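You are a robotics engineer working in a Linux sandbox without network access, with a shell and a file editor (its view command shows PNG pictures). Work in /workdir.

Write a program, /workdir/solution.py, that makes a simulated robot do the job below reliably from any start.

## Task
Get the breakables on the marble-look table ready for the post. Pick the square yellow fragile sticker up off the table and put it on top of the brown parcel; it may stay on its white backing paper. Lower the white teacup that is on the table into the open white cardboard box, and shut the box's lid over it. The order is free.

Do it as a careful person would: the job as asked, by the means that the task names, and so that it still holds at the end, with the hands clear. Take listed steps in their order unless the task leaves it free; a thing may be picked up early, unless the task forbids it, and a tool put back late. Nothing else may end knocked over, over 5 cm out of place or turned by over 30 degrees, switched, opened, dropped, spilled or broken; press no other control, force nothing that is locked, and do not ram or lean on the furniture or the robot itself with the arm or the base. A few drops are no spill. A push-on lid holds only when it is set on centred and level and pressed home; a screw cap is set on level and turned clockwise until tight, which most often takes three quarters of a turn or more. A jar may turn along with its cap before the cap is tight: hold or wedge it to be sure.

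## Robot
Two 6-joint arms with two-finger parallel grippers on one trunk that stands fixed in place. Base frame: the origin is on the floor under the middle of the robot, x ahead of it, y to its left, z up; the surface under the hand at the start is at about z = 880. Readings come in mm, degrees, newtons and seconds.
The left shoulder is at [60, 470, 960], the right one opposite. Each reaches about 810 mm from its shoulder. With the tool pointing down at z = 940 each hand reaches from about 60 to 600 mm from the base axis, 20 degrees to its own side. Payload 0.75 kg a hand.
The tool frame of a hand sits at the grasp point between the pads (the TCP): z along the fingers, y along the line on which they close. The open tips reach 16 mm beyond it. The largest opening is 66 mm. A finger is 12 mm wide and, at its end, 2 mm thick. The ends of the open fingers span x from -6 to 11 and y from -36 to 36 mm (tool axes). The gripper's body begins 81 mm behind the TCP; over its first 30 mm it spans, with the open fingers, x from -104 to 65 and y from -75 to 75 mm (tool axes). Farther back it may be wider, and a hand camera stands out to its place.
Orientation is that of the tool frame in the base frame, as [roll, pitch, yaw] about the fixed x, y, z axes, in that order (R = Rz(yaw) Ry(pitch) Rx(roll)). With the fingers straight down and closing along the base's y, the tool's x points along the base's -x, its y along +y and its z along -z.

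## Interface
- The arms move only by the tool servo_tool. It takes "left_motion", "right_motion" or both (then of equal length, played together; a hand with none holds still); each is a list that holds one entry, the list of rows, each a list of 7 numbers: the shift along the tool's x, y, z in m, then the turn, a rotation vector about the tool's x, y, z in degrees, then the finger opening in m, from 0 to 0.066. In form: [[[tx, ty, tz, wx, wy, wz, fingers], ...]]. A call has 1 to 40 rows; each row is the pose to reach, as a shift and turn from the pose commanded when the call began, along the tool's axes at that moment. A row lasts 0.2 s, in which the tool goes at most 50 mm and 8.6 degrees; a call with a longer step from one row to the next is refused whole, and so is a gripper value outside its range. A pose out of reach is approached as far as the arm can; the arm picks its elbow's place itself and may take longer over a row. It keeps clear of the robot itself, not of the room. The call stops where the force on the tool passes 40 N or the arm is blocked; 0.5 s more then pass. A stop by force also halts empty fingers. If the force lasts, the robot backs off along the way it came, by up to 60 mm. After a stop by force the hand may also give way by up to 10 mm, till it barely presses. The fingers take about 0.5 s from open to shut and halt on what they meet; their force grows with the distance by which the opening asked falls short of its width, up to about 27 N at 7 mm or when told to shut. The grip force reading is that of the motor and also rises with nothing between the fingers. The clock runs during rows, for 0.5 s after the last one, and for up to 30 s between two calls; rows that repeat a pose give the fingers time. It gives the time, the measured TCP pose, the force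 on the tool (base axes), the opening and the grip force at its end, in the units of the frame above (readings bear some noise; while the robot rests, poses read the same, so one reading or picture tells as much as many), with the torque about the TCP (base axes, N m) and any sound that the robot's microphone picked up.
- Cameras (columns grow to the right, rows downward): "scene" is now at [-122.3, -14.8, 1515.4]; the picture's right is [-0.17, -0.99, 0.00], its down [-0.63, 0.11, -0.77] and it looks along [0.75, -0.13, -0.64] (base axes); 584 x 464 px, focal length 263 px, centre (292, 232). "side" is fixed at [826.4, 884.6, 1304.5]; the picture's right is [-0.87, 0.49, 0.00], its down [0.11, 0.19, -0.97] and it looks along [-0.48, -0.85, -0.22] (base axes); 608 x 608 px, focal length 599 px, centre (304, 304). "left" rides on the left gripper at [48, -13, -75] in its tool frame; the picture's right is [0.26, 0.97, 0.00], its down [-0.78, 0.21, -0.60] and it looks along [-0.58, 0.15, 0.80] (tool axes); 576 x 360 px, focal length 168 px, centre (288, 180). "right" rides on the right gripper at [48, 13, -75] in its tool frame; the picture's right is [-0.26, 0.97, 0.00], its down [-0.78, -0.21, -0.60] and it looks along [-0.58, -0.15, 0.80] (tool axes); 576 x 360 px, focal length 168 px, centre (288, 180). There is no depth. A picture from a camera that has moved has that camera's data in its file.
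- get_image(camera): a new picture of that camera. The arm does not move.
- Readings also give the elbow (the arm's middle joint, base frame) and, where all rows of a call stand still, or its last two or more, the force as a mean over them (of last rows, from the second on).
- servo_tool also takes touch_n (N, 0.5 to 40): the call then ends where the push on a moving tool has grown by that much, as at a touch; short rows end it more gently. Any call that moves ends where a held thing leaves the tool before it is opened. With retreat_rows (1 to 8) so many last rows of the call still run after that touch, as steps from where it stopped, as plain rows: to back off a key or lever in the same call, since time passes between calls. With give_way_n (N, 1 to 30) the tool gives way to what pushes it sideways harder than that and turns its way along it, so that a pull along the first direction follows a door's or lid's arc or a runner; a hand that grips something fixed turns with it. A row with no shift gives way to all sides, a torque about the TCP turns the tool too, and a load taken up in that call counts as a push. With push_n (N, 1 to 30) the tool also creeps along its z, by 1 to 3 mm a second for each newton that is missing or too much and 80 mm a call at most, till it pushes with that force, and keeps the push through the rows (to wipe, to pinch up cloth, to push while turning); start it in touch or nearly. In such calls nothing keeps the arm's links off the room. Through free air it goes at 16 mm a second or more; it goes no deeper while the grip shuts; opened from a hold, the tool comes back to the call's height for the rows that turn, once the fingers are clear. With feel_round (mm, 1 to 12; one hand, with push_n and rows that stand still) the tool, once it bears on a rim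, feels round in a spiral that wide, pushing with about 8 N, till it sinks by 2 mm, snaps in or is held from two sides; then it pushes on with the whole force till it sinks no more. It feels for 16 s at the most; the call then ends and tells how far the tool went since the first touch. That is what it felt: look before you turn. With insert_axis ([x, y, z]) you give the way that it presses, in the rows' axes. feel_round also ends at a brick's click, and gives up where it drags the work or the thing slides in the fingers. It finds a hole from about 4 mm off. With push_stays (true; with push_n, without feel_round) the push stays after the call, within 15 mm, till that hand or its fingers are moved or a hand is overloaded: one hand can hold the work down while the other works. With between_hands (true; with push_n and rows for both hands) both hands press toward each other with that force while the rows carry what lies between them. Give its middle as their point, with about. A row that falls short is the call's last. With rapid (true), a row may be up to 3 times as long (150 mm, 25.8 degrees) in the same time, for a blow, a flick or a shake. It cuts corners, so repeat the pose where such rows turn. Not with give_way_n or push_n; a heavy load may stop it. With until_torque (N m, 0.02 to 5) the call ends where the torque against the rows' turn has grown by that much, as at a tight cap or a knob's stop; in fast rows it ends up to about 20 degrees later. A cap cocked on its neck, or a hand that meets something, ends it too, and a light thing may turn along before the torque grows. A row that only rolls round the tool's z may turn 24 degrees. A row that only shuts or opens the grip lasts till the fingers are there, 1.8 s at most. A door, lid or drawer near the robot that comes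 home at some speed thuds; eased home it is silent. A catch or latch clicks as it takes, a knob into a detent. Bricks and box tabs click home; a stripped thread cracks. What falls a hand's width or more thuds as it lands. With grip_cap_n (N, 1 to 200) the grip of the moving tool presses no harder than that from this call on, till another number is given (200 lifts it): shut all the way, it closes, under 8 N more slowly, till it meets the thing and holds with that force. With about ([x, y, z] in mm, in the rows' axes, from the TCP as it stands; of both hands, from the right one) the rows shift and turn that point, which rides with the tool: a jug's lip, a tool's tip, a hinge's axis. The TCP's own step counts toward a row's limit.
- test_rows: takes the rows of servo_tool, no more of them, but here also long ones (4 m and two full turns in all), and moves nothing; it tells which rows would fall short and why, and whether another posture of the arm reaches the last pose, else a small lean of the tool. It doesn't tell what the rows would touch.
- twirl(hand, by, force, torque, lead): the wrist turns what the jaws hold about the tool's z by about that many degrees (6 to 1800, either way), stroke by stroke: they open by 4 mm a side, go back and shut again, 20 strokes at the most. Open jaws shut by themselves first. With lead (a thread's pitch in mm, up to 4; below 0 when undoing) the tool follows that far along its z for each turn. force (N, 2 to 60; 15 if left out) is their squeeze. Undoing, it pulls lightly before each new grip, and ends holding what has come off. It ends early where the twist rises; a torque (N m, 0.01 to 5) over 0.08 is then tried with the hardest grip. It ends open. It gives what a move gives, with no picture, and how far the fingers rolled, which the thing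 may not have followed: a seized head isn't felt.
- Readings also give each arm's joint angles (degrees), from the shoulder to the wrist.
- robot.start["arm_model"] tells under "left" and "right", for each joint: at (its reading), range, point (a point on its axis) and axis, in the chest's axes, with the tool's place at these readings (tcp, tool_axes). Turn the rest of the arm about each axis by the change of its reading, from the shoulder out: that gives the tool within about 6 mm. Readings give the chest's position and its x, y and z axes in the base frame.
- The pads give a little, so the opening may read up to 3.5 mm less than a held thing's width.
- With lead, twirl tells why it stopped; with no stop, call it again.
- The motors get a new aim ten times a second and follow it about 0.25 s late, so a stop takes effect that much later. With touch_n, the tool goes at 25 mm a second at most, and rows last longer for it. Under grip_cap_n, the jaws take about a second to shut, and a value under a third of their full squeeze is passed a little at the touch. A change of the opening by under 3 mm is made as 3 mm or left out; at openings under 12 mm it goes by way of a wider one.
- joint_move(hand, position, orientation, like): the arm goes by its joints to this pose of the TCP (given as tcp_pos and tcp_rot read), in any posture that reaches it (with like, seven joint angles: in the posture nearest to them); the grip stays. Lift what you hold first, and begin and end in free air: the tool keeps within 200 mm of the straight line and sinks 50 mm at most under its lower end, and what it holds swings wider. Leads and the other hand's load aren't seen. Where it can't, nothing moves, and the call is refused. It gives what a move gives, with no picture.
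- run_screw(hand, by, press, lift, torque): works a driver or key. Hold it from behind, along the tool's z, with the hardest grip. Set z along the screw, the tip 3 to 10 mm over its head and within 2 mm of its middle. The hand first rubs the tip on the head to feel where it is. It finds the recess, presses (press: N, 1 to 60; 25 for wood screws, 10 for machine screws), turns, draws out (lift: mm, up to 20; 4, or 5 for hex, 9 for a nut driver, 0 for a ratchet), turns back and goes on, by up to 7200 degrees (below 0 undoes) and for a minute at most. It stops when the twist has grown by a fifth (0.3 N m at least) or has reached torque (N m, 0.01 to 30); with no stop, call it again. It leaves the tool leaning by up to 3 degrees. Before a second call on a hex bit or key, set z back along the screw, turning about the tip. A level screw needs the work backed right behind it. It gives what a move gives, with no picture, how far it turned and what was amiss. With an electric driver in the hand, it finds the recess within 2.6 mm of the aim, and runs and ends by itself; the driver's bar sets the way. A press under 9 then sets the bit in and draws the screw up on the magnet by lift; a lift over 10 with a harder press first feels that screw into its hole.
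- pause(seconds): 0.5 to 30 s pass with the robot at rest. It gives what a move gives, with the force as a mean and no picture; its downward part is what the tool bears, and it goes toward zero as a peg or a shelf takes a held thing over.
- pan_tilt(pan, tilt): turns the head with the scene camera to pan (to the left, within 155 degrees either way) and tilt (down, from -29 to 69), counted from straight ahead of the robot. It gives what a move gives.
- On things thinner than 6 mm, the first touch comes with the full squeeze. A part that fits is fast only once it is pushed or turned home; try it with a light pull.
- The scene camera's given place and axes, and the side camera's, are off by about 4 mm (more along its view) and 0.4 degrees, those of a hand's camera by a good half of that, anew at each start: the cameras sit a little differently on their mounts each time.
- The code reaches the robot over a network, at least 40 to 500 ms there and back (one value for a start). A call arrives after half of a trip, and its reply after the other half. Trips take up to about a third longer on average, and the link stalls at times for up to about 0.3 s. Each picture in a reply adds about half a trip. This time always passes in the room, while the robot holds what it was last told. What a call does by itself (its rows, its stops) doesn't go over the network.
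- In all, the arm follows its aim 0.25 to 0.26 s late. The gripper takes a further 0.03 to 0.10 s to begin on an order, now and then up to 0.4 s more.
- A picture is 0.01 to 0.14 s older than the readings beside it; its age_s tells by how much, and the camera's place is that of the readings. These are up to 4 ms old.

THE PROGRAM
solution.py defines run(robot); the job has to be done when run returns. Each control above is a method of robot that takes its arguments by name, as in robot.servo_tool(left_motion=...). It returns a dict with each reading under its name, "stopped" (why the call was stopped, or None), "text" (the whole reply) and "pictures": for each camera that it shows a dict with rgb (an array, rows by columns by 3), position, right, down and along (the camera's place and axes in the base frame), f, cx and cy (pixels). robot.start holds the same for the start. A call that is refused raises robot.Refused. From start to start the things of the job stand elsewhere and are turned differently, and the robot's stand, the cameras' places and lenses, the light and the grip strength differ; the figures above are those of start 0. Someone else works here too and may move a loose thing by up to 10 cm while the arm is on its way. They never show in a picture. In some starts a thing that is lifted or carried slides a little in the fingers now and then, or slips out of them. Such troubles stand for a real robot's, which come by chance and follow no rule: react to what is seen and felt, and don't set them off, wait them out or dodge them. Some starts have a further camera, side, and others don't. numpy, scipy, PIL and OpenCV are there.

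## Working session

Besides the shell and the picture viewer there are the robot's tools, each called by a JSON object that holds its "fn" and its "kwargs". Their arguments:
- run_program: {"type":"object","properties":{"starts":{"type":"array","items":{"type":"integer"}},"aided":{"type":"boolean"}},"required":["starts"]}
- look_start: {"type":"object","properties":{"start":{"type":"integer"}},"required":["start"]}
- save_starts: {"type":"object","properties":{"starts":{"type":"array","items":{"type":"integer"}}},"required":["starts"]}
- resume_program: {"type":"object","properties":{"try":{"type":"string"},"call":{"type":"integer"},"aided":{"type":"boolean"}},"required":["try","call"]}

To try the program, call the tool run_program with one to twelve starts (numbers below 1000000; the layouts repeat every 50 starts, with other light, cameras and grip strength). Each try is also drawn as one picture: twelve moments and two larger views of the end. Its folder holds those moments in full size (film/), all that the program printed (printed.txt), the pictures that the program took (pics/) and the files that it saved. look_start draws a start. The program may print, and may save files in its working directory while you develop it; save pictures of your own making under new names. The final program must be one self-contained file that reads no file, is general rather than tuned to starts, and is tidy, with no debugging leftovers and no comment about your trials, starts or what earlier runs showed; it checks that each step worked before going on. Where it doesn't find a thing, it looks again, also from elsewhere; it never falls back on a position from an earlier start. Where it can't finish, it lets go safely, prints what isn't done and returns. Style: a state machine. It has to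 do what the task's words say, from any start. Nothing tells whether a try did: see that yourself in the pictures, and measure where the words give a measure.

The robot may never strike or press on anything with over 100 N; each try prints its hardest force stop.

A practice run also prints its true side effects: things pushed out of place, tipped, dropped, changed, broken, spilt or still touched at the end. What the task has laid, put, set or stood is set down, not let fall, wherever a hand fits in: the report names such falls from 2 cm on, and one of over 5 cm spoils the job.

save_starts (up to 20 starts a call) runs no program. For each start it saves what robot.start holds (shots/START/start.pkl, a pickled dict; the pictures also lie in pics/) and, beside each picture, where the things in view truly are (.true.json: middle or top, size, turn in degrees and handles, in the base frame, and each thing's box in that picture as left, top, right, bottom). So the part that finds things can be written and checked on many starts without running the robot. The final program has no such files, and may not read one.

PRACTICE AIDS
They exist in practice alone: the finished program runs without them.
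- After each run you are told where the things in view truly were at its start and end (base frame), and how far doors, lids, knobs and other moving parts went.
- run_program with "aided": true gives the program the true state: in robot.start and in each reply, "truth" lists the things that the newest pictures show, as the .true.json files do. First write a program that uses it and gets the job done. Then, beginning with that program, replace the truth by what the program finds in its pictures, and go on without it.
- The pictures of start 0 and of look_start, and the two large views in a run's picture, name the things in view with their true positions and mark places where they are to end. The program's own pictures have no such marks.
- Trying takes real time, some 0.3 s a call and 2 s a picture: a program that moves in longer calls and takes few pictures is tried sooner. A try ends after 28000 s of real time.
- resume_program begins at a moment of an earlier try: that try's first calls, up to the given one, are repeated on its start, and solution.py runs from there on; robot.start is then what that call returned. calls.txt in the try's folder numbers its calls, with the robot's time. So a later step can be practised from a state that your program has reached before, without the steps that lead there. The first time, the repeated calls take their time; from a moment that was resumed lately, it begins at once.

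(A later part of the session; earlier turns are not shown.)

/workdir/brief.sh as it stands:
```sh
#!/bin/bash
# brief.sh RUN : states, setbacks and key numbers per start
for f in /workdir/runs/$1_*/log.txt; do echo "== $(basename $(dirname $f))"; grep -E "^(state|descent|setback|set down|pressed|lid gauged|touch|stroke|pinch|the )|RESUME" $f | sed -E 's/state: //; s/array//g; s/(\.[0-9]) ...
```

```bash
cd /workdir; ./brief.sh 025 60 | grep -A1 -E "start(22|15|14)" | sed -E 's/survey;choose;//g'; for s in 22 15 14; do echo == $s; grep -B13 "setback: the fingers" runs/025_start$s/log.txt | grep -v "sight.*\(parcel\|box\|cup\|tape\)" | sed -E 's/ +/ /g; s/\[ /[/g; s/\. / /g' | cut -c1-140; done
```

```text
== 025_start14
find_parcel;find_sticker;pinch right 0, 30, -90, 45, 0 None;take_sticker;touch 5.4;setback: the fingers missed the sticker;recover;find_parcel;find_sticker;pinch right 180, -30, 90, 45, 0 'right', [ 0., 0., -20.], [ ;slide_sticker;touch 1.6;find_sticker;pinch right 180, -30, 90, 45, 0 None;take_sticker;touch 3.0;carry_sticker;lay_sticker;touch 2.9;touch 5.4;check_sticker;choose;
== 025_start15
find_parcel;find_sticker;pinch left 0, -15, -90, 45, 0 'left', [50., 50., 0.], [ 0., ;slide_sticker;touch 2.0;find_sticker;pinch left 0, 15, -90, 45, 0 None;take_sticker;touch 2.2;setback: the fingers missed the sticker;recover;find_parcel;find_sticker;pinch left 0, 0, -90, 45, 0 'left', [25., 75., 0.], [ 0.1, 0;slide_sticker;touch 2.9;find_sticker;pinch left 0, 0, -90, 45, 0 None;take_sticker;touch 2.2;carry_sticker;lay_sticker;touch 0.4;touch 3.0;check_sticker;choose;
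== 025_start22
find_parcel;find_sticker;pinch left 0, -30, -90, 45, 0 None;take_sticker;find_sticker;pinch left 0, -30, -90, 45, 0 None;take_sticker;find_sticker;pinch left 0, -30, -90, 45, 0 None;take_sticker;find_sticker;pinch left 0, -30, -90, 45, 0 None;take_sticker;find_sticker;pinch left 0, -30, -90, 45, 0 None;take_sticker;touch 11.2;setback: the fingers missed the sticker;recover;find_parcel;find_sticker;pinch left 0, -30, -90, 45, 0 'left', [ 50., 100., 0.], [-0.;slide_sticker;touch 2.0;find_sticker;setback: no progress;recover;
== 22
 [l t: 95.4] n=2 p=[465 97.2 917.6] c=[-0.6 0.6 -2.1] q=[-33 36 84 -54 36 -10.] F=[2.8 -2.3 5.5] w=33.6 
 [l t: 96.9] n=3 p=[465.6 97.6 915.3] c=[-1.1 0.5 -5.8] q=[-32 36 85 -55 36 -8.] F=[2.9 -0.5 9.4] w=33.6 
 [l t: 98.4] n=3 p=[466.3 96.7 914.7] c=[-3.1 0.1 -11.2] q=[-32 36 85 -56 36 -7.] F=[1.2 2.5 13.2] w=33.6 
 [l t: 99.9] n=3 p=[467 96.1 914.1] c=[-3.8 0.7 -16.6] q=[-32 36 85 -57 35 -7.] F=[-1 6.2 17 ] w=33.6 
 [l t: 101.4] n=3 p=[467.8 95 914.5] c=[-4.6 1.8 -23 ] q=[-32 36 85 -58 35 -6.] F=[0.5 3.3 21 ] w=33.6 
touch 11.21226382711086
 [l t: 102.7] n=1 p=[465.9 98.5 914.9] c=[1.3 -4 22.8] q=[-33 36 84 -53 36 -10.] F=[-1.7 1.1 -7.9] w=33.6 
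 [l t: 105.6] n=10 p=[475.7 65.5 916.2] c=[-0.3 -5.5 2.9] q=[-35 40 77 -50 36 -16.] F=[-13.8 12.2 2.6] w=33.6 
 [l t: 106.7] n=1 p=[475.2 62.5 916.4] c=[-1.2 -5.3 2.6] q=[-36 40 77 -50 36 -16.] F=[-12.7 11 2.7] w=33.6 
 [l t: 108.6] n=5 p=[470.3 69.1 915.4] c=[0.4 3.3 7.7] q=[-35 39 80 -54 35 -12.] F=[14.2 -12 2.4] w=0.0 
 [l t: 110.3] n=4 p=[470.2 69.5 915.3] c=[0.5 2.9 7.7] q=[-35 39 80 -54 35 -12.] F=[13.2 -10.7 3 ] w=0.0 
setback: the fingers missed the sticker
== 15
 sight scene sticker [508.6 229.3 52.4] score 0.78 share 0.64 err [6.6 3.3 -85.6] chg 0 0.0s
 [l t: 50.5] n=2 p=[550.8 298.2 916.4] c=[-1.4 -0.8 -1.8] q=[-5 58 45 -42 95 23.] F=[-3 -0.1 3.6] w=33.5 
 [l t: 51.8] n=3 p=[551.3 298.6 910.9] c=[-0.7 0.1 -1.5] q=[-4 59 45 -42 95 24.] F=[-0.5 0 3.8] w=33.5 
 [l t: 53.2] n=3 p=[550.9 299.7 906.1] c=[-1.4 -2.3 -3.8] q=[-4 59 45 -42 94 25.] F=[11.8 0.3 7.6] w=33.0 
 [l t: 54.6] n=3 p=[551.3 299.9 905.6] c=[-1.9 -2.6 -9.3] q=[-4 59 45 -42 94 25.] F=[10.4 2.8 15.3] w=32.2 
touch 2.2687208372169607
 [l t: 55.5] n=1 p=[552.9 298.5 907.8] c=[2.6 -1.7 14.6] q=[-5 59 45 -42 94 23.] F=[-5.6 0.6 -3.8] w=33.5 
 [l t: 58.3] n=10 p=[537.8 269.9 906.6] c=[-2.6 -6.5 14.9] q=[-8 56 50 -43 90 24.] F=[23.8 0.8 1.1] w=33.5 
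 [l t: 59.5] n=2 p=[534 262 906.4] c=[-0.8 -1.4 14.7] q=[-9 56 50 -43 90 24.] F=[22.4 -1.8 0.5] w=33.3 
 [l t: 60.7] n=2 p=[534.9 264.1 906.2] c=[1.1 3.1 14.9] q=[-8 56 51 -43 90 23.] F=[11.7 -4 -3.3] w=33.3 
 [l t: 62.5] n=5 p=[540.4 279.7 893.7] c=[0.5 0.4 0.9] q=[-7 57 50 -42 90 25.] F=[-22 1.5 1.5] w=0.0 
 [l t: 64.0] n=4 p=[540.7 279.8 893.8] c=[0.2 0.3 0.8] q=[-7 57 50 -42 90 25.] F=[-19.2 1.3 1 ] w=0.0 
setback: the fingers missed the sticker
== 14
 [r t: 32.1] n=1 p=[427.5 12.3 916.6] c=[-1.2 1.7 22.4] q=[66 61 38 -46 76 -0.] F=[7.1 19.8 -2.5] w=33.1 
 [r t: 33.3] n=3 p=[428.1 13.5 918.3] c=[-1.5 0.1 0 ] q=[66 61 38 -46 76 -0.] F=[1.9 6.7 4.5] w=33.1 
 [r t: 34.5] n=3 p=[427.7 13.6 914.3] c=[-1.1 0.1 -1.9] q=[66 61 38 -46 75 0.] F=[-0.9 -0.7 4.5] w=33.1 
 [r t: 35.7] n=3 p=[428 14.2 908.8] c=[-1.3 -0.5 -2.5] q=[66 62 39 -46 75 1.] F=[1.8 3.5 5.8] w=33.1 
touch 5.472572596043165
 [r t: 36.4] n=1 p=[427.7 12.8 909.4] c=[-1.4 0.4 2.4] q=[66 62 38 -46 76 -1.] F=[-10.6 -26.3 -1.7] w=33.1 
 [r t: 37.2] n=1 p=[427.6 13.2 909.8] c=[-0.9 1.2 24.9] q=[66 62 38 -46 76 -0.] F=[1.3 3.8 -6.4] w=33.1 
 [r t: 38.0] n=1 p=[427.5 13.3 910.2] c=[-0.8 1.2 24.5] q=[66 62 38 -46 76 -0.] F=[3.1 3.6 -6.2] w=33.1 
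 [r t: 40.4] n=9 p=[458.9 4.6 914.3] c=[2.3 0.5 2.5] q=[63 64 34 -45 75 -4.] F=[-14.1 -25.4 0 ] w=33.1 
 [r t: 41.4] n=2 p=[461.2 7.7 914.6] c=[1.2 -0.6 -1.1] q=[63 64 34 -45 74 -4.] F=[-1.3 -1 3.8] w=33.1 
 [r t: 42.4] n=2 p=[460.4 6.9 911.5] c=[1 -1.7 1.8] q=[63 64 34 -45 74 -4.] F=[-9.6 -20.3 -1.1] w=33.1 
 [r t: 44.0] n=5 p=[453.3 9 900.8] c=[-1.8 2.1 23.2] q=[63 64 36 -46 73 -2.] F=[14.2 30 -2.3] w=0.0 
 [r t: 45.3] n=4 p=[452.9 9.2 901 ] c=[-1.4 1.9 23 ] q=[63 64 36 -46 73 -2.] F=[14.1 27.1 -2 ] w=0.0 
setback: the fingers missed the sticker
```

```bash
cd /workdir && ls && wc -l src/*.py && cat build.sh
```

```text
__pycache__
a.txt
b.txt
brief.sh
build.sh
core_old.py
crop.py
crops.py
devlib.py
e1.py
e2.py
e3.py
e4.py
e5.py
e6.py
e7.py
e8.py
kin0.py
lay.py
lg.sh
lib0.py
mont.py
o.png
ov.py
ov2.py
pics
runs
shots
solution.py
src
src_bak5
start0
sub.py
summ.py
t1.py
t10.py
t11.py
t12.py
t13.py
t14.py
t15.py
t16.py
t17.py
t18.py
t19.py
t2.py
t20.py
t21.py
t22.py
t23.py
t24.py
t25.py
t26.py
t3.py
t4.py
t5.py
t6.py
t7.py
t8.py
t8b.py
t9.py
tmp
tmp.png
truthlib.py
view.py
vis0.py
  278 src/arm.py
   61 src/dev.py
   67 src/geom.py
   32 src/head.py
  404 src/job.py
    7 src/only_sticker.py
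  324 src/plan.py
  212 src/things.py
  110 src/vision.py
  262 src/world.py
 1757 total
#!/bin/bash
cd /workdir; python3 - "$@" <<'P'
import sys
parts=[open(f'src/{f}.py').read().rstrip('\n') for f in 'head geom things arm vision world plan job'.split()]
s='\n\n\n'.join(parts)+'\n'
for extra in sys.argv[1:]: s+=open('src/dev.py' if extra=='dev' else extra).read()
open('solution.py','w').write(s)
P
python3 -m py_compile solution.py
```

```bash
cd /workdir && cat src/job.py
```

```text
# ---------------------------------------------------------------- the job

class Job:
    """The state machine: each state is a method that returns the next state."""

    CUP, LID, STICKER = "the cup in the box", "the lid shut", "the sticker on the parcel"
    MOST_SETBACKS, MOST_STATES = 6, 45

    def __init__(self, robot):
        self.robot = robot
        self.arms = [Arm(robot, "right"), Arm(robot, "left")]
        self.world = World(robot, self.arms)
        self.arm, self.hold, self.slide, self.spin = self.arms[0], None, None, None
        self.chore, self.done = self.CUP, set()
        self.setbacks, self.states = Counter(), Counter()

    def run(self):
        state = self.survey
        while state and sum(self.setbacks.values()) < 4 * self.MOST_SETBACKS:
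            print("state:", state.__name__)
            try:
                self.states[self.chore] += 1
                if self.states[self.chore] % self.MOST_STATES == 0:
                    raise Setback("no progress")
                state = state()
            except (Setback, self.robot.Refused) as trouble:
                print("setback:", trouble)
                self.setbacks[self.chore] += 1
                state = self.recover
        missing = [chore for chore in (self.CUP, self.LID, self.STICKER) if chore not in self.done]
        print("not done: " + ", ".join(missing) if missing else "all done")

    # Steps that several states share.

    def worth_trying(self, chore):
        return chore not in self.done and self.setbacks[chore] < self.MOST_SETBACKS and self.states[chore] < self.MOST_STATES

    def by_preference(self):
        return sorted(self.arms, key=lambda arm: arm is not self.arm)

    def park(self, arm):
        goal = arm.solve(arm.shoulder + [220, 0, 240], leaning(0, 0, 0))[0]
        if abs(goal - arm.joints).max() > 8:
            arm.travel(goal, self.world.obstacles(), 66)

    def use(self, arm):
        """Work on with this arm. True if that is a change."""
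        changed = arm is not self.arm
        if changed:
            self.park(self.arm)
            self.arm = arm
        return changed

    def go(self, pose, opening=None):
        self.arm.travel(self.arm.solve(*pose)[0], self.world.obstacles(), opening)

    def require(self, *things):
        """Look round with the head, then from above with each hand, until these things have a place."""
        world = self.world
        for pan, tilt in ((30, 45), (-30, 45), (0, 55), (0, 40)):
            if any(thing.lost for thing in things):
                self.robot.pan_tilt(pan=pan, tilt=tilt)
                world.survey()
        for arm, azimuth in itertools.product(self.arms, (15, 50)):
            if any(thing.lost for thing in things):
                self.use(arm)
                inward = -np.sign(arm.shoulder[1]) * azimuth
                self.go((arm.shoulder + 400 * heading(inward) + 270 * UP, leaning(inward, 40, 180)), 66)
                world.survey(arm)
        for thing in things:
            if thing.lost:
                raise Setback("the %s is nowhere to be seen" % thing.name)

    def looks(self, thing, distance, count=3):
        """Sightings of the thing by the hand's camera, each from another place."""
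        tried = []
        for _ in range(count):
            tried.append(plan_look(self.arm, self.world, thing, distance, tried))
            self.arm.travel(tried[-1], self.world.obstacles(), None if self.world.held else 66)
            sighting = self.world.inspect(self.arm, thing, gauging=True)
            if sighting:
                yield sighting
        thing.lost = True
        raise Setback("the %s is not seen well enough" % thing.name)

    def stayed(self, thing):
        """Look once more from where the hand is. False if the thing is no longer seen where it was."""
        expected = thing.place
        seen = self.world.inspect(self.arm, thing)
        if not seen or self.world.held:
            seen = thing in self.world.survey() or seen
        return seen and apart(thing, expected, thing.place) < 35

    def take_up(self, thing, spheres, widest):
        self.arm.grip(0)
        if not 0.6 < self.arm.width < widest:
            raise Setback("the fingers missed the %s" % thing.name)
        self.world.held, self.arm.load = thing, spheres

    def let_go(self, place, lift=0.0):
        thing, self.world.held, self.arm.load = self.world.held, None, np.zeros((0, 4))
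        thing.lift = lift
        self.world.put(thing, place)

    # Choosing what to do, and recovering.

    def survey(self):
        for arm in self.by_preference():
            self.park(arm)
        self.world.survey()
        return self.choose

    def choose(self):
        for self.chore, state in ((self.CUP, self.find_box), (self.LID, self.check_lid), (self.STICKER, self.find_parcel)):
            if self.worth_trying(self.chore) and (self.chore != self.LID or self.CUP in self.done):
                return state
        self.park(self.arm)
        return None

    def recover(self):
        """Get clear of whatever the hand is at, then try again with what it holds, or else look afresh."""
        arm, world = self.arm, self.world
        arm.relax()
        if world.held and arm.width < 0.6:
            print("the %s has slipped out of the fingers" % world.held.name)
            thing = world.held
            self.let_go(np.r_[arm.pose()[0][:2], thing.place[2]])
            thing.lost = True
        if not world.held:
            arm.grip(max(arm.opening, CUP_RELEASE))
        arm.withdraw(world.obstacles())
        if not world.held:
            world.forget_offset(arm)
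            return self.survey
        if not self.worth_trying(self.chore):
            return self.put_back
        return self.refind_box if world.held is world.cup else self.refind_parcel

    def put_back(self):
        """Set the held thing down where it was taken."""
        thing = self.world.held
        if thing is self.world.cup:
            self.go(self.hold.grip.pose(self.arm, thing.place, CUP_HOVER))
            self.set_cup_down(lambda height: self.hold.grip.pose(self.arm, thing.place, height), thing.place)
        else:
            place, pinch, _ = plan_laying(self.arm, self.world, self.hold, thing.place, 0)
            self.go(pinch.pose(place, Pinch.CARRY, Pinch.LEAD))
            self.lay_down(pinch, place, 0)
        return self.survey

    # The cup.

    def find_box(self):
        self.require(self.world.box, self.world.cup)
        self.use(self.arms[0])
        next(self.looks(self.world.box, 230))
        return self.check_cup if self.world.boxed(self.world.cup.place) else self.find_handle

    def find_handle(self):
        yaws, votes = np.arange(0, 360, 2), 0
        for sighting in self.looks(self.world.cup, 190, 5):
            votes += self.world.handle_votes(sighting, yaws)
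            yaw = yaws[votes.argmax()]
            if votes.max() > votes[abs(wrap(yaws - yaw)) > 20].max() + 0.22:
                self.world.cup.place[2] = yaw
                return self.take_cup

    def take_cup(self):
        arm, cup = self.arm, self.world.cup
        self.hold = plan_descent(arm, self.world)
        if not self.hold:
            raise Setback("no grip brings the cup into the box")
        grip = self.hold.grip
        print("descent", self.hold.numbers)
        self.go(grip.pose(arm, cup.place, CUP_HOVER), CUP_OPENING)
        for height in (38, 32):
            if not self.stayed(cup):
                return self.find_handle
            arm.move(*grip.pose(arm, cup.place, height), tolerance=5)
        if arm.sink(lambda height: grip.pose(arm, cup.place, height), 0) > 7:
            raise Setback("the fingers did not get over the cup's wall")
        self.take_up(cup, grip.load(), 8)
        arm.move(*grip.pose(arm, cup.place, 30), tolerance=10, step=5)
        spy(True)
        return self.carry_cup

    def carry_cup(self):
        self.go(self.hold.pose(self.arm, CUP_CARRY))
        return self.lower_cup if self.stayed(self.world.box) else self.refind_box

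    def refind_box(self):
        next(self.looks(self.world.box, 250))
        descent = plan_descent(self.arm, self.world, self.hold)
        if not descent:
            return self.put_back
        self.hold = descent
        self.go(descent.pose(self.arm, CUP_CARRY))
        return self.lower_cup

    def lower_cup(self):
        self.world.box.touched = True
        self.arm.move(*self.hold.pose(self.arm, CUP_CARRY - 8), tolerance=5)
        spy(True)
        self.set_cup_down(lambda height: self.hold.pose(self.arm, height), self.hold.place(0))
        return self.check_cup

    def set_cup_down(self, pose_at, place):
        arm = self.arm
        height = arm.sink(pose_at, 3)
        print("set down at", height)
        spy(True)
        if height > 30:
            raise Setback("the cup met something on its way down")
        arm.relax()
        arm.grip(CUP_RELEASE)
        spy(True)
        self.let_go(place)
        arm.follow([arm.solve(*pose_at(height))[0] for height in np.arange(10, CUP_CARRY, 8)])

    def check_cup(self):
        for sighting in self.looks(self.world.box, 230):
            cup = self.world.sight(sighting.view, self.world.cup)
            if cup:
                self.world.absorb(cup)
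                if not self.world.boxed(cup.place):
                    raise Setback("the cup is not in the box")
                self.done.add(self.CUP)
                self.chore = self.LID
                return self.push_lid

    # The lid.

    def push_lid(self):
        box = self.world.box
        arm, stroke, end = plan_stroke(self.by_preference(), self.world)
        print("stroke", arm.side, stroke.side, stroke.spot, stroke.axes[:, 2], box.lid, end)
        if self.use(arm):
            return self.check_lid
        start = box.lid
        self.go(stroke.clear_of(start, Stroke.BACK_OFF), stroke.opening)
        if not self.stayed(box):
            return self.check_lid
        box.touched = True
        arm.move(*stroke.clear_of(start, 25), tolerance=4)
        arm.move(*stroke.clear_of(start), tolerance=6)
        spy(True)
        angles = np.arange(start, max(end, 10) - 1, -3.0)
        if len(angles) and arm.follow([arm.solve(*stroke.pose(angle))[0] for angle in angles], free=False):
            raise Setback("the lid does not give way")
        box.lid = end
        spy(True)
        if end == 0:
            shut, axes = stroke.pose(0)
            print("pressed at", arm.sink(lambda height: (shut + height * UP, axes), -8, slack=8, stride=5))
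        for back in (0, Stroke.BACK_OFF):
            arm.move(*stroke.clear_of(end, back), tolerance=10)
        spy(True)
        return self.check_lid

    def check_lid(self):
        self.require(self.world.box)
        next(self.looks(self.world.box, 230))
        print("lid gauged", self.world.box.lid)
        if self.world.box.lid > 4:
            return self.push_lid
        self.done.add(self.LID)
        return self.survey

    # The sticker.

    def find_parcel(self):
        world = self.world
        self.require(world.parcel, world.sticker)
        if world.sticker.lift:
            return self.check_sticker
        arm, _, slide = plan_pinch(self.arms[::-1], world)
        self.use(slide.arm if slide else arm)
        next(self.looks(world.parcel, 230))
        return self.find_sticker

    def find_sticker(self):
        next(self.looks(self.world.sticker, 170))
        arm, self.hold, self.slide = plan_pinch(self.by_preference(), self.world)
        print("pinch", arm.side, self.hold.members, self.slide and (self.slide.arm.side, self.slide.goal - self.slide.start, self.slide.axes[:, 2]))
        if self.use(self.slide.arm if self.slide else arm):
            return self.find_sticker
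        return self.slide_sticker if self.slide else self.take_sticker

    def slide_sticker(self):
        arm, sticker, slide = self.arm, self.world.sticker, self.slide
        again = self.check_sticker if sticker.lift else self.find_sticker
        self.go(slide.pose(0, Pinch.HOVER), 0)
        if not self.stayed(sticker):
            return again
        slide.start = sticker.place
        arm.move(*slide.pose(0, 15), tolerance=4)
        touch = arm.sink(lambda height: slide.pose(0, height), -15, slack=7, stride=6)
        print("touch", touch)
        spy(True)
        shares = np.linspace(0, 1, int(apart(sticker, slide.start, slide.goal) / 6) + 2)
        if touch > 12 or arm.follow([arm.solve(*slide.pose(share, touch - 6))[0] for share in shares], free=False):
            raise Setback("the sticker does not slide")
        spy(True)
        self.world.put(sticker, slide.goal, 15)
        arm.move(arm.pose()[0] + 40 * UP, tolerance=20)
        return again

    def take_sticker(self):
        arm, sticker, pinch = self.arm, self.world.sticker, self.hold

        def before_corner(height):
            return pinch.pose(sticker.place, height, Pinch.RUN_UP, Pinch.OPENING)

        self.go(before_corner(Pinch.HOVER), Pinch.OPENING)
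        for height in (25, 14):
            if not self.stayed(sticker):
                return self.find_sticker
            arm.move(*before_corner(height), tolerance=4)
        touch = arm.sink(before_corner, -15, slack=7, stride=6)
        print("touch", touch)
        if touch > 12:
            raise Setback("the finger did not get down to the table")
        arm.move(*before_corner(touch + 1.5), tolerance=3)
        spy()
        arm.move(*pinch.pose(sticker.place, touch + 1.5, 0, Pinch.OPENING), step=4, tolerance=3)
        spy()
        closing = [pinch.pose(sticker.place, touch + 2, 0, opening) for opening in np.linspace(Pinch.OPENING, 0, 6)[1:]]
        arm.follow([arm.solve(*pose)[0] for pose in closing], 0)
        self.take_up(sticker, pinch.load(), 5)
        spy()
        if arm.follow(arm.between(arm.joints, arm.shifted(arm.joints, 130 * UP), 12)):
            raise Setback("the sticker did not come up")
        spy()
        return self.carry_sticker

    def carry_sticker(self):
        parcel = self.world.parcel
        if not self.hover_over_parcel():
            return self.put_back
        return self.lay_sticker if self.stayed(parcel) else self.refind_parcel

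    def refind_parcel(self):
        next(self.looks(self.world.parcel, 280))
        return self.lay_sticker if self.hover_over_parcel() else self.put_back

    def hover_over_parcel(self):
        """Hold the sticker over the parcel, ready to be laid. False if there is no way to lay it."""
        place, self.hold, merit = plan_laying(self.arm, self.world, self.hold, self.world.parcel.place, PARCEL[2])
        self.spin = place - self.world.parcel.place
        print("laying", place, self.hold.members, merit)
        if np.isfinite(merit):
            self.go(self.hold.pose(place, PARCEL[2] + Pinch.CARRY, Pinch.LEAD))
        return np.isfinite(merit)

    def lay_sticker(self):
        spy(True)
        self.lay_down(self.hold, self.world.parcel.place + self.spin, PARCEL[2])
        return self.check_sticker

    def lay_down(self, pinch, place, top):
        """Unroll the sheet from its far end, pin it with the upper finger and peel the lower one off its glue."""
        arm = self.arm

        def trace(steps, opening=None, **options):
            poses = [pinch.pose(place, top + height, *rest) for height, *rest in steps]
            if arm.follow([arm.solve(*pose)[0] for pose in poses], opening, **options) and self.world.held:
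                raise Setback("the sticker did not get down")

        landing, pinning = Pinch.LANDING, np.array([Pinch.LANDING + Pinch.DRAG, Pinch.PINNING, -5])
        peeled = pinning + (66 - Pinch.PINNING) * np.array([1, 1, 0])
        trace([(height, landing + (Pinch.LEAD - landing) * min(height / 100, 1) ** 2) for height in np.arange(Pinch.CARRY, 10, -8)])
        spy()
        touch = arm.sink(lambda height: pinch.pose(place, top + height, landing), -15, slack=7, stride=6)
        print("touch", touch)
        if touch > 15:
            raise Setback("the sticker did not get down")
        self.let_go(place, top)
        trace([(touch + 3, landing, opening) for opening in np.linspace(0, Pinch.PINNING, 5)], Pinch.PINNING)
        spy()
        trace([(touch + 5, *step) for step in np.linspace((landing, Pinch.PINNING, pinch.tilt), pinning, 14)])
        spy()
        touch = arm.sink(lambda height: pinch.pose(place, top + height, *pinning), -12, slack=7, stride=4)
        print("touch", touch)
        trace([(touch - 4, *step) for step in np.linspace(pinning, peeled, 8)[1:]], 66, hold=2, free=False)
        spy()
        trace([(height, *peeled) for height in range(8, 55, 8)])
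        spy()

    def check_sticker(self):
        """See that it lies on the parcel, and slide it toward the middle once if it is well off that."""
        sticker, parcel = self.world.sticker, self.world.parcel
        next(self.looks(sticker, 170))
        if np.hypot(*(sticker.place - parcel.place)[:2]) > 20 and not (self.slide and self.slide.lift):
            self.slide = Slide([self.arm], self.world, np.r_[parcel.place[:2], sticker.place[2]])
            if np.isfinite(self.slide.merit):
                return self.slide_sticker
        if not self.world.on_parcel(sticker.place):
            raise Setback("the sticker is not on the parcel")
        self.done.add(self.STICKER)
        return self.choose


def run(robot):
    Job(robot).run()
```

```bash
cd /workdir && cat src/head.py src/geom.py src/arm.py
```

```text
"""Lower the teacup into the mailer box, shut its lid, and put the fragile sticker on the parcel.

Lengths are in mm and angles in degrees, in the robot's base frame. The place of a thing on the
table is [x, y, yaw]. Things are found by fitting edge models to pictures: roughly with the head
camera, then closely with the camera of the hand that is about to touch them.
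"""
import itertools
from collections import Counter

import cv2
import numpy as np
from scipy.linalg import block_diag
from scipy.ndimage import gaussian_filter, map_coordinates, maximum_filter
from scipy.spatial.transform import Rotation

TABLE = 880.0
WORK_AREA = np.array([(170.0, -680.0), (850.0, 680.0)])
UP = np.array([0.0, 0.0, 1.0])

PARCEL = np.array([118.0, 170.0, 94.0])
CUP_RADIUS, CUP_HEIGHT = 43.0, 62.0
BOX = np.array([160.0, 130.0, 75.0])
WALL = 2.5
HINGE = np.array([0.0, 65.0, 76.0])
LID_LENGTH, LID_FLAP, LID_TAB, LID_OPEN = 134.5, 27.0, 40.0, 105.0
TAPE_RADIUS, TAPE_HEIGHT = 54.0, 48.0


class Setback(Exception):
    """A step did not turn out as planned; the state machine looks again and retries."""


# ---------------------------------------------------------------- geometry

def turn(axis, degrees):
    """Rotation about the x, y or z axis; an array of angles gives an array of rotations."""
    angle = np.radians(np.asarray(degrees, float))
    i = "xyz".index(axis)
    j, k = (i + 1) % 3, (i + 2) % 3
    m = np.zeros(angle.shape + (3, 3))
    m[..., i, i] = 1
    m[..., j, j] = m[..., k, k] = np.cos(angle)
    m[..., k, j] = np.sin(angle)
    m[..., j, k] = -np.sin(angle)
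    return m


def from_vector(degrees):
    return Rotation.from_rotvec(degrees, degrees=True).as_matrix()


def to_vector(rotation):
    return Rotation.from_matrix(rotation).as_rotvec(degrees=True)


def apply(rotation, vector):
    return (rotation @ np.asarray(vector, float)[..., None])[..., 0]


def unit(vector):
    return vector / np.linalg.norm(vector, axis=-1, keepdims=True)


def wrap(degrees, period=360):
    return (np.asarray(degrees) + period / 2) % period - period / 2


def heading(degrees):
    return turn("z", degrees)[..., 0]


def bearing(vector):
    return np.degrees(np.arctan2(vector[..., 1], vector[..., 0]))


def on_table(place, points=(0, 0, 0)):
    """Points given in a thing's own frame, in the base frame."""
    return np.asarray(points, float) @ turn("z", place[2]).T + [place[0], place[1], TABLE]


def in_frame(place, points):
    """Points of the base frame, in a thing's own frame."""
    return (points - on_table(place)) @ turn("z", place[2])


def on_lid(angle, points):
    """Points of the lid (along the hinge, from the hinge, out of its top) in the box's frame."""
    return (np.asarray(points, float) * [1, -1, 1]) @ turn("x", -angle).T + HINGE


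def leaning(azimuth, tilt, roll):
    """Tool axes whose fingers point down, lean by tilt toward azimuth and are rolled about z."""
    return turn("z", azimuth) @ turn("y", 180 - np.asarray(tilt, float)) @ turn("z", roll)


def combinations(*choices):
    return [values.ravel() for values in np.meshgrid(*choices, indexing="ij")]


# ---------------------------------------------------------------- arms

# Spheres (x, y, z, radius) that cover the hand, in the tool's frame. A finger's y counts from its pad.
FINGER_SPHERES = np.array([(x, r - 1, z, r) for z, r, xs in [
    (14, 3, (0, 5.5)), (5, 4.5, (-2, 7)), (-9, 7, (-4, 2.5, 9)), (-27, 11.5, (-7, 2.5, 12)),
    (-47, 15, (-11, 2.5, 16)), (-68, 15, (-9, 14))] for x in xs], float)
BODY_SPHERES = np.array(
    [(x, y, -91, 16) for x in (-11, 16) for y in np.linspace(-63, 63, 9)]
    + [(x, y, z, 7) for x in (-18, 23) for y in (-69, 69) for z in (-86, -98)]
    + [(-84, 0, -109, 31), (-50, 0, -118, 24)]
    + [(0, 0, z, 28) for z in (-118, -140, -162, -184)], float)
FOREARM_SPHERES = np.array(
    [(0, y, z, 22) for y in (-24, 0, 24) for z in (0, -28, -56, -84)]
    + [(0, 0, z, 22) for z in np.linspace(-112, -280, 7)], float)
FINGER_OUTLINE = np.array([(17.2, 23.5, -30.7), (7.8, 0.6, 17.9), (-2.3, 0.4, 17.3), (-25.6, 6.8, -47.5)])
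TIP = np.array([2.5, 0.0, 16.0])


class Arm:
    """One arm. Its joints are [yaw, shoulder, elbow, forearm roll, wrist bend, hand roll].

    Plans are made in true joint angles. These differ from the motors' readings by `offset`,
    which the hand's camera measures, and the readings trail the command by a friction lag.
    """

    LOW = np.array([-120.0, -85.0, 13.0, -165.0, 12.0, -168.0])
    HIGH = np.array([120.0, 78.0, 160.0, 165.0, 121.0, 168.0])
    SPAN, NEARLY_STRAIGHT = 589.0, 36.0

    def __init__(self, robot, side):
        self.robot, self.side = robot, side
        model = robot.start["arm_model"][side]
        joints = np.array(model["point"], float)
        self.shoulder = joints[1] + robot.start["chest position"]
        self.upper = np.linalg.norm(joints[3] - joints[1])
        self.fore = np.linalg.norm(joints[5] - joints[3])
        self.hand = np.linalg.norm(model["tcp"] - joints[5])
        self.offset = np.zeros(6)
        self.lag_rising = np.array([0.3, 0.1, 0.5, -0.1, 0.0, 0.2])
        self.lag_falling = np.array([0.0, -1.6, 0.0, -0.3, -0.4, -0.1])
        self.read(robot.start)
        self.aim = self.reading.copy()
        self.opening = min(self.width, 66.0)
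        self.load = np.zeros((0, 4))
        position, axes = self.pose()
        eye, eye_axes = camera_pose(robot.start["pictures"][side])
        self.stated_eye, self.eye_axes = (eye - position) @ axes, axes.T @ eye_axes
        self.eye = self.stated_eye

    def read(self, reply):
        position = np.array(reply[self.side + "_tcp_pos"], float)
        axes = Rotation.from_euler("xyz", reply[self.side + "_tcp_rot"], degrees=True).as_matrix()
        self.reading = self.solve(position, axes)[0]
        self.force = np.array(reply[self.side + "_force"], float)
        self.width = reply[self.side + "_width"]
        self.text = reply["text"]

    def reading_at(self, eye, eye_axes):
        """The joint readings that go with the stated pose of the hand's camera."""
        axes = eye_axes @ self.eye_axes.T
        return self.solve(eye - axes @ self.stated_eye, axes)[0]

    @property
    def joints(self):
        return self.reading + self.offset

    def links(self, q):
        """Wrist position, forearm axes and tool axes."""
        yaw = turn("z", q[..., 0])
        forearm = yaw @ turn("y", q[..., 1] + q[..., 2]) @ turn("z", q[..., 3])
        wrist = self.shoulder + self.upper * (yaw @ turn("y", q[..., 1]))[..., 2] + self.fore * forearm[..., 2]
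        return wrist, forearm, forearm @ turn("y", q[..., 4]) @ turn("z", q[..., 5])

    def pose(self, q=None):
        wrist, _, axes = self.links(self.joints if q is None else np.asarray(q))
        return wrist + self.hand * axes[..., 2], axes

    def solve(self, position, axes):
        """Joints for a pose, and the room left to the nearest limit."""
        v = position - self.hand * axes[..., 2] - self.shoulder
        span = np.linalg.norm(v, axis=-1)
        elbow = np.arccos(np.clip((span ** 2 - self.upper ** 2 - self.fore ** 2) / (2 * self.upper * self.fore), -1, 1))
        lift = np.arctan2(np.hypot(v[..., 0], v[..., 1]), v[..., 2])
        lift = lift - np.arctan2(self.fore * np.sin(elbow), self.upper + self.fore * np.cos(elbow))
        yaw, lift, elbow = bearing(v), np.degrees(lift), np.degrees(elbow)
        m = np.swapaxes(turn("z", yaw) @ turn("y", lift + elbow), -1, -2) @ axes
        q = np.stack([yaw, lift, elbow, bearing(m[..., :, 2]), np.degrees(np.arccos(np.clip(m[..., 2, 2], -1, 1))),
                      bearing(m[..., 2, :] * [-1, 1, 1])], -1)
        return q, np.minimum((q - self.LOW) * [1, 1, 0.5, 1, 1, 1], self.HIGH - q).min(-1)

    def leaned(self, position, axes, pivot):
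        """The pose tipped about the pivot toward the shoulder just enough to be in reach."""
        a, b = pivot - self.shoulder, position - self.hand * axes[..., 2] - pivot
        across = unit(np.cross(a, UP))
        along, sideways = (a * b).sum(-1), (a * np.cross(across, b)).sum(-1)
        allowed = (self.SPAN ** 2 - (a * a).sum(-1) - (b * b).sum(-1)) / 2
        angle = np.arctan2(sideways, along) + np.arccos(np.clip(allowed / np.hypot(along, sideways), -1, 1))
        tip = from_vector(across * np.degrees(np.where(along > allowed, angle, 0))[..., None])
        return pivot + apply(tip, position - pivot), tip @ axes

    def spheres(self, q, opening, loaded=True):
        """Centres and radii of the spheres that cover the +y finger, the -y finger, the hand and the forearm."""
        finger = FINGER_SPHERES + [0, opening / 2, 0, 0]
        local = np.vstack([finger, finger * [1, -1, 1, 1], BODY_SPHERES, [[*self.eye, 17]]] + [self.load] * loaded)
        wrist, forearm, axes = self.links(q)
        hand = (local[:, :3] + UP * self.hand) @ np.swapaxes(axes, -1, -2)
        arm = FOREARM_SPHERES[:, :3] @ np.swapaxes(forearm, -1, -2)
        return wrist[..., None, :] + np.concatenate([hand, arm], -2), np.r_[local[:, 3], FOREARM_SPHERES[:, 3]]

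    def clearance(self, q, opening, obstacles, floor=TABLE, loaded=True):
        """Least gap to the obstacles and to the floor, which the fingers alone may touch."""
        centres, radii = self.spheres(q, opening, loaded)
        gap = (centres[..., 2] - radii - floor)[..., radii > 15].min(-1)
        for obstacle in obstacles:
            gap = np.minimum(gap, (obstacle.distance(centres) - radii).min(-1))
        return gap

    def between(self, start, end, step=22.0):
        """Joint angles from start to end, at most step mm and 6 degrees of the tool apart."""
        dense = np.linspace(start, end, 13)
        position, axes = self.pose(dense)
        shift = np.linalg.norm(np.diff(position, axis=0), axis=1).max()
        angle = np.linalg.norm(to_vector(np.swapaxes(axes[:-1], 1, 2) @ axes[1:]), axis=1).max()
        count = int(np.ceil(12 * max(shift / step, angle / 5, 1e-3)))
        return np.linspace(start, end, count + 1)[1:]

    def line(self, position, axes=None, step=8.0, about=(0, 0, 0)):
        """Joint angles along which the tool's point `about` goes straight to its place in the given pose."""
        here, facing = self.pose()
        axes = facing if axes is None else axes
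        spin = to_vector(facing.T @ axes)
        start, end = here + facing @ about, position + axes @ about
        count = int(np.ceil(max(np.linalg.norm(end - start) / step, np.linalg.norm(spin) / 4, 1e-3)))
        share = np.arange(1, count + 1)[:, None] / count
        facings = facing @ from_vector(share * spin)
        path, room = self.solve(start + share * (end - start) - facings @ np.asarray(about, float), facings)
        if room.min() < -6:
            raise Setback("the %s hand cannot reach that far" % self.side)
        return path

    def follow(self, path, opening=None, hold=0, free=True):
        """Run through the joint angles, leading the joints by their friction. True if stopped."""
        readings = np.vstack([self.reading, np.asarray(path) - self.offset])
        lag, aims = self.aim - self.reading, []
        turned_at, rising = self.reading.copy(), np.zeros(6)
        for reading in readings[1:]:
            moved = reading - turned_at
            going = np.abs(moved) > 0.06
            rising = np.where(going, np.sign(moved), rising)
            turned_at = np.where(going, reading, turned_at)
            lag = np.where(rising > 0, self.lag_rising, np.where(rising < 0, self.lag_falling, lag))
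            aims.append(reading + lag)
        openings = np.linspace(self.opening, self.opening if opening is None else opening, len(aims) + 1)[1:]
        before = self.reading
        stopped = self.command(aims + aims[-1:] * hold, list(openings) + [openings[-1]] * hold)
        if free and not stopped:
            sliding = (self.reading - before) * rising > 0.15
            error = self.aim - self.reading - np.where(rising > 0, self.lag_rising, self.lag_falling)
            change = np.clip(np.where(sliding, error, 0), -1.5, 1.5)
            self.lag_rising += change * np.where(rising > 0, 1, 0.5)
            self.lag_falling += change * np.where(rising < 0, 1, 0.5)
        return stopped

    def command(self, aims, openings, patience=6):
        """Send joint aims as rows, split where a step is too long for one row. True if stopped.

        A nearly straight arm reads its own friction as a great force; after such a stop it goes on.
        """
        steps, last = [], self.aim
        for aim, opening in zip(aims, openings):
            (p0, p1), (r0, r1) = self.pose([last, aim])
            parts = int(max(np.linalg.norm(p1 - p0) / 42, np.linalg.norm(to_vector(r0.T @ r1)) / 7.5)) + 1
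            steps += [(q, opening) for q in np.linspace(last, aim, parts + 1)[1:]]
            last = aim
        for first in range(0, len(steps), 40):
            chunk = steps[first:first + 40]
            origin, frame = self.pose(self.aim)
            positions, axes = self.pose([q for q, _ in chunk])
            rows = np.column_stack([(positions - origin) @ frame / 1000, to_vector(frame.T @ axes),
                                    np.clip([w / 1000 for _, w in chunk], 0, 0.066)])
            reply = self.robot.servo_tool(**{self.side + "_motion": [rows.tolist()]})
            self.read(reply)
            if reply["stopped"]:
                row, self.aim = self.progress([q for q, _ in chunk])
                self.opening = chunk[row][1]
                if "commanded pose is now the measured" in reply["text"]:
                    self.aim = self.reading.copy()
                if patience and "force" in reply["stopped"] and self.reading[2] < self.NEARLY_STRAIGHT:
                    return self.command(*zip(*steps[first + row:]), patience - 1)
                return True
            self.aim, self.opening = chunk[-1]
        return False

    def progress(self, aims):
        """The row in which the tool stopped, and the command there: on the rows' way, as far along as the tool got."""
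        way = np.vstack([np.linspace(a, b, 20) for a, b in zip([self.aim] + aims, aims)])
        nearest = np.linalg.norm(self.pose(way)[0] - self.pose(self.reading)[0], axis=1).argmin()
        return nearest // 20, way[nearest]

    def grip(self, opening):
        self.command([self.aim] * 4, [opening] * 4)

    def move(self, position, axes=None, opening=None, step=8.0, tolerance=2.0):
        """Go straight to a pose in free air and correct until the tool is there."""
        axes = self.pose()[1] if axes is None else axes
        for _ in range(4):
            if self.follow(self.line(position, axes, step), opening):
                raise Setback("the %s hand met something on its way" % self.side)
            if np.linalg.norm(self.pose()[0] - position) < tolerance:
                break

    def sink(self, pose_at, goal, slack=13.0, stride=12.0):
        """Lower the tool along pose_at(height) to the goal's height, or till it is held up. Returns its height.

        Friction swamps the force reading, so a touch is told by how far the tool trails its aim.
        Well above height 0, where no touch is expected, it has to trail further.
        """
        asked = self.pose()[0][2] - pose_at(0)[0][2]
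        trailing = 0.0
        while asked + trailing > goal + 1 and trailing < np.clip(slack + 1.5 * (asked + trailing - 4), slack, 16):
            step = np.clip((asked + trailing - goal) / 2, 3, stride)
            stopped = self.follow([self.solve(*pose_at(asked - share * step))[0] for share in (0.33, 0.67, 1)], free=False)
            asked -= step
            trailing = self.pose()[0][2] - pose_at(asked)[0][2]
            if stopped:
                break
        return asked + trailing

    def relax(self):
        """Stop pressing: aim where the joints' friction alone holds the arm."""
        self.command([self.reading + 0.7 * self.lag_rising + 0.3 * self.lag_falling], [self.opening])

    def shifted(self, q, shift):
        """Joint angles that hold the hand elsewhere, and lean it where the reach demands that."""
        position, axes = self.pose(q)
        return np.clip(self.solve(*self.leaned(position + shift, axes, position + shift))[0], self.LOW, self.HIGH)

    def withdraw(self, obstacles):
        """Back out upward or along the fingers, whichever stays clearer of the things."""
        position, axes = self.pose()
        height = np.clip(TABLE + 170 - position[2], 30, 100)
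        ways = [self.between(self.joints, self.shifted(self.joints, height * way), 8) for way in (UP, -axes[:, 2])]
        self.follow(max(ways, key=lambda way: np.minimum(self.clearance(way, self.opening, obstacles), 20).mean()))

    def route(self, goal, opening, obstacles):
        """A clear way to the goal's joint angles: straight, over the things, or first out from under one."""
        def gaps(path):
            return np.minimum(self.clearance(path, opening, obstacles), self.pose(path)[0][:, 2] - TABLE - 25)

        def way_out(q, aside, height):
            return [q] + [self.shifted(q, shift) for shift in (aside, aside + height * UP) if np.any(shift)]

        ends = np.array([self.joints, goal])
        least = min(*gaps(ends), 25) - 3
        asides = 50 * heading(np.arange(0, 360, 60)) + 25 * UP
        best = -np.inf, -np.inf, None
        for first, last in [(0, 0)] + [(aside, 0) for aside in asides] + [(0, aside) for aside in asides]:
            for up, down in sorted(itertools.product((0, 40, 80, 130, 190, 260), repeat=2), key=sum):
                corners = way_out(ends[0], first, up) + way_out(goal, last, down)[::-1]
                path = np.vstack([self.between(a, b) for a, b in zip(corners, corners[1:])])
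                gap = gaps(path)
                from_ends = np.linalg.norm(self.pose(path)[0][:, None] - self.pose(ends)[0], axis=2).min(1)
                spare = (gap - np.minimum(50, least + 0.3 * from_ends)).min()
                if spare >= 0:
                    return path
                if spare > best[0] + 2:
                    best = spare, gap.min(), path
            if best[1] >= min(least, 15):
                break
        if best[1] < min(least, 3):
            raise Setback("no clear way for the %s arm" % self.side)
        return best[2]

    def travel(self, goal, obstacles, opening=None):
        if self.follow(self.route(goal, max(opening or 0, self.opening), obstacles), opening):
            raise Setback("the %s arm met something on its way" % self.side)
```

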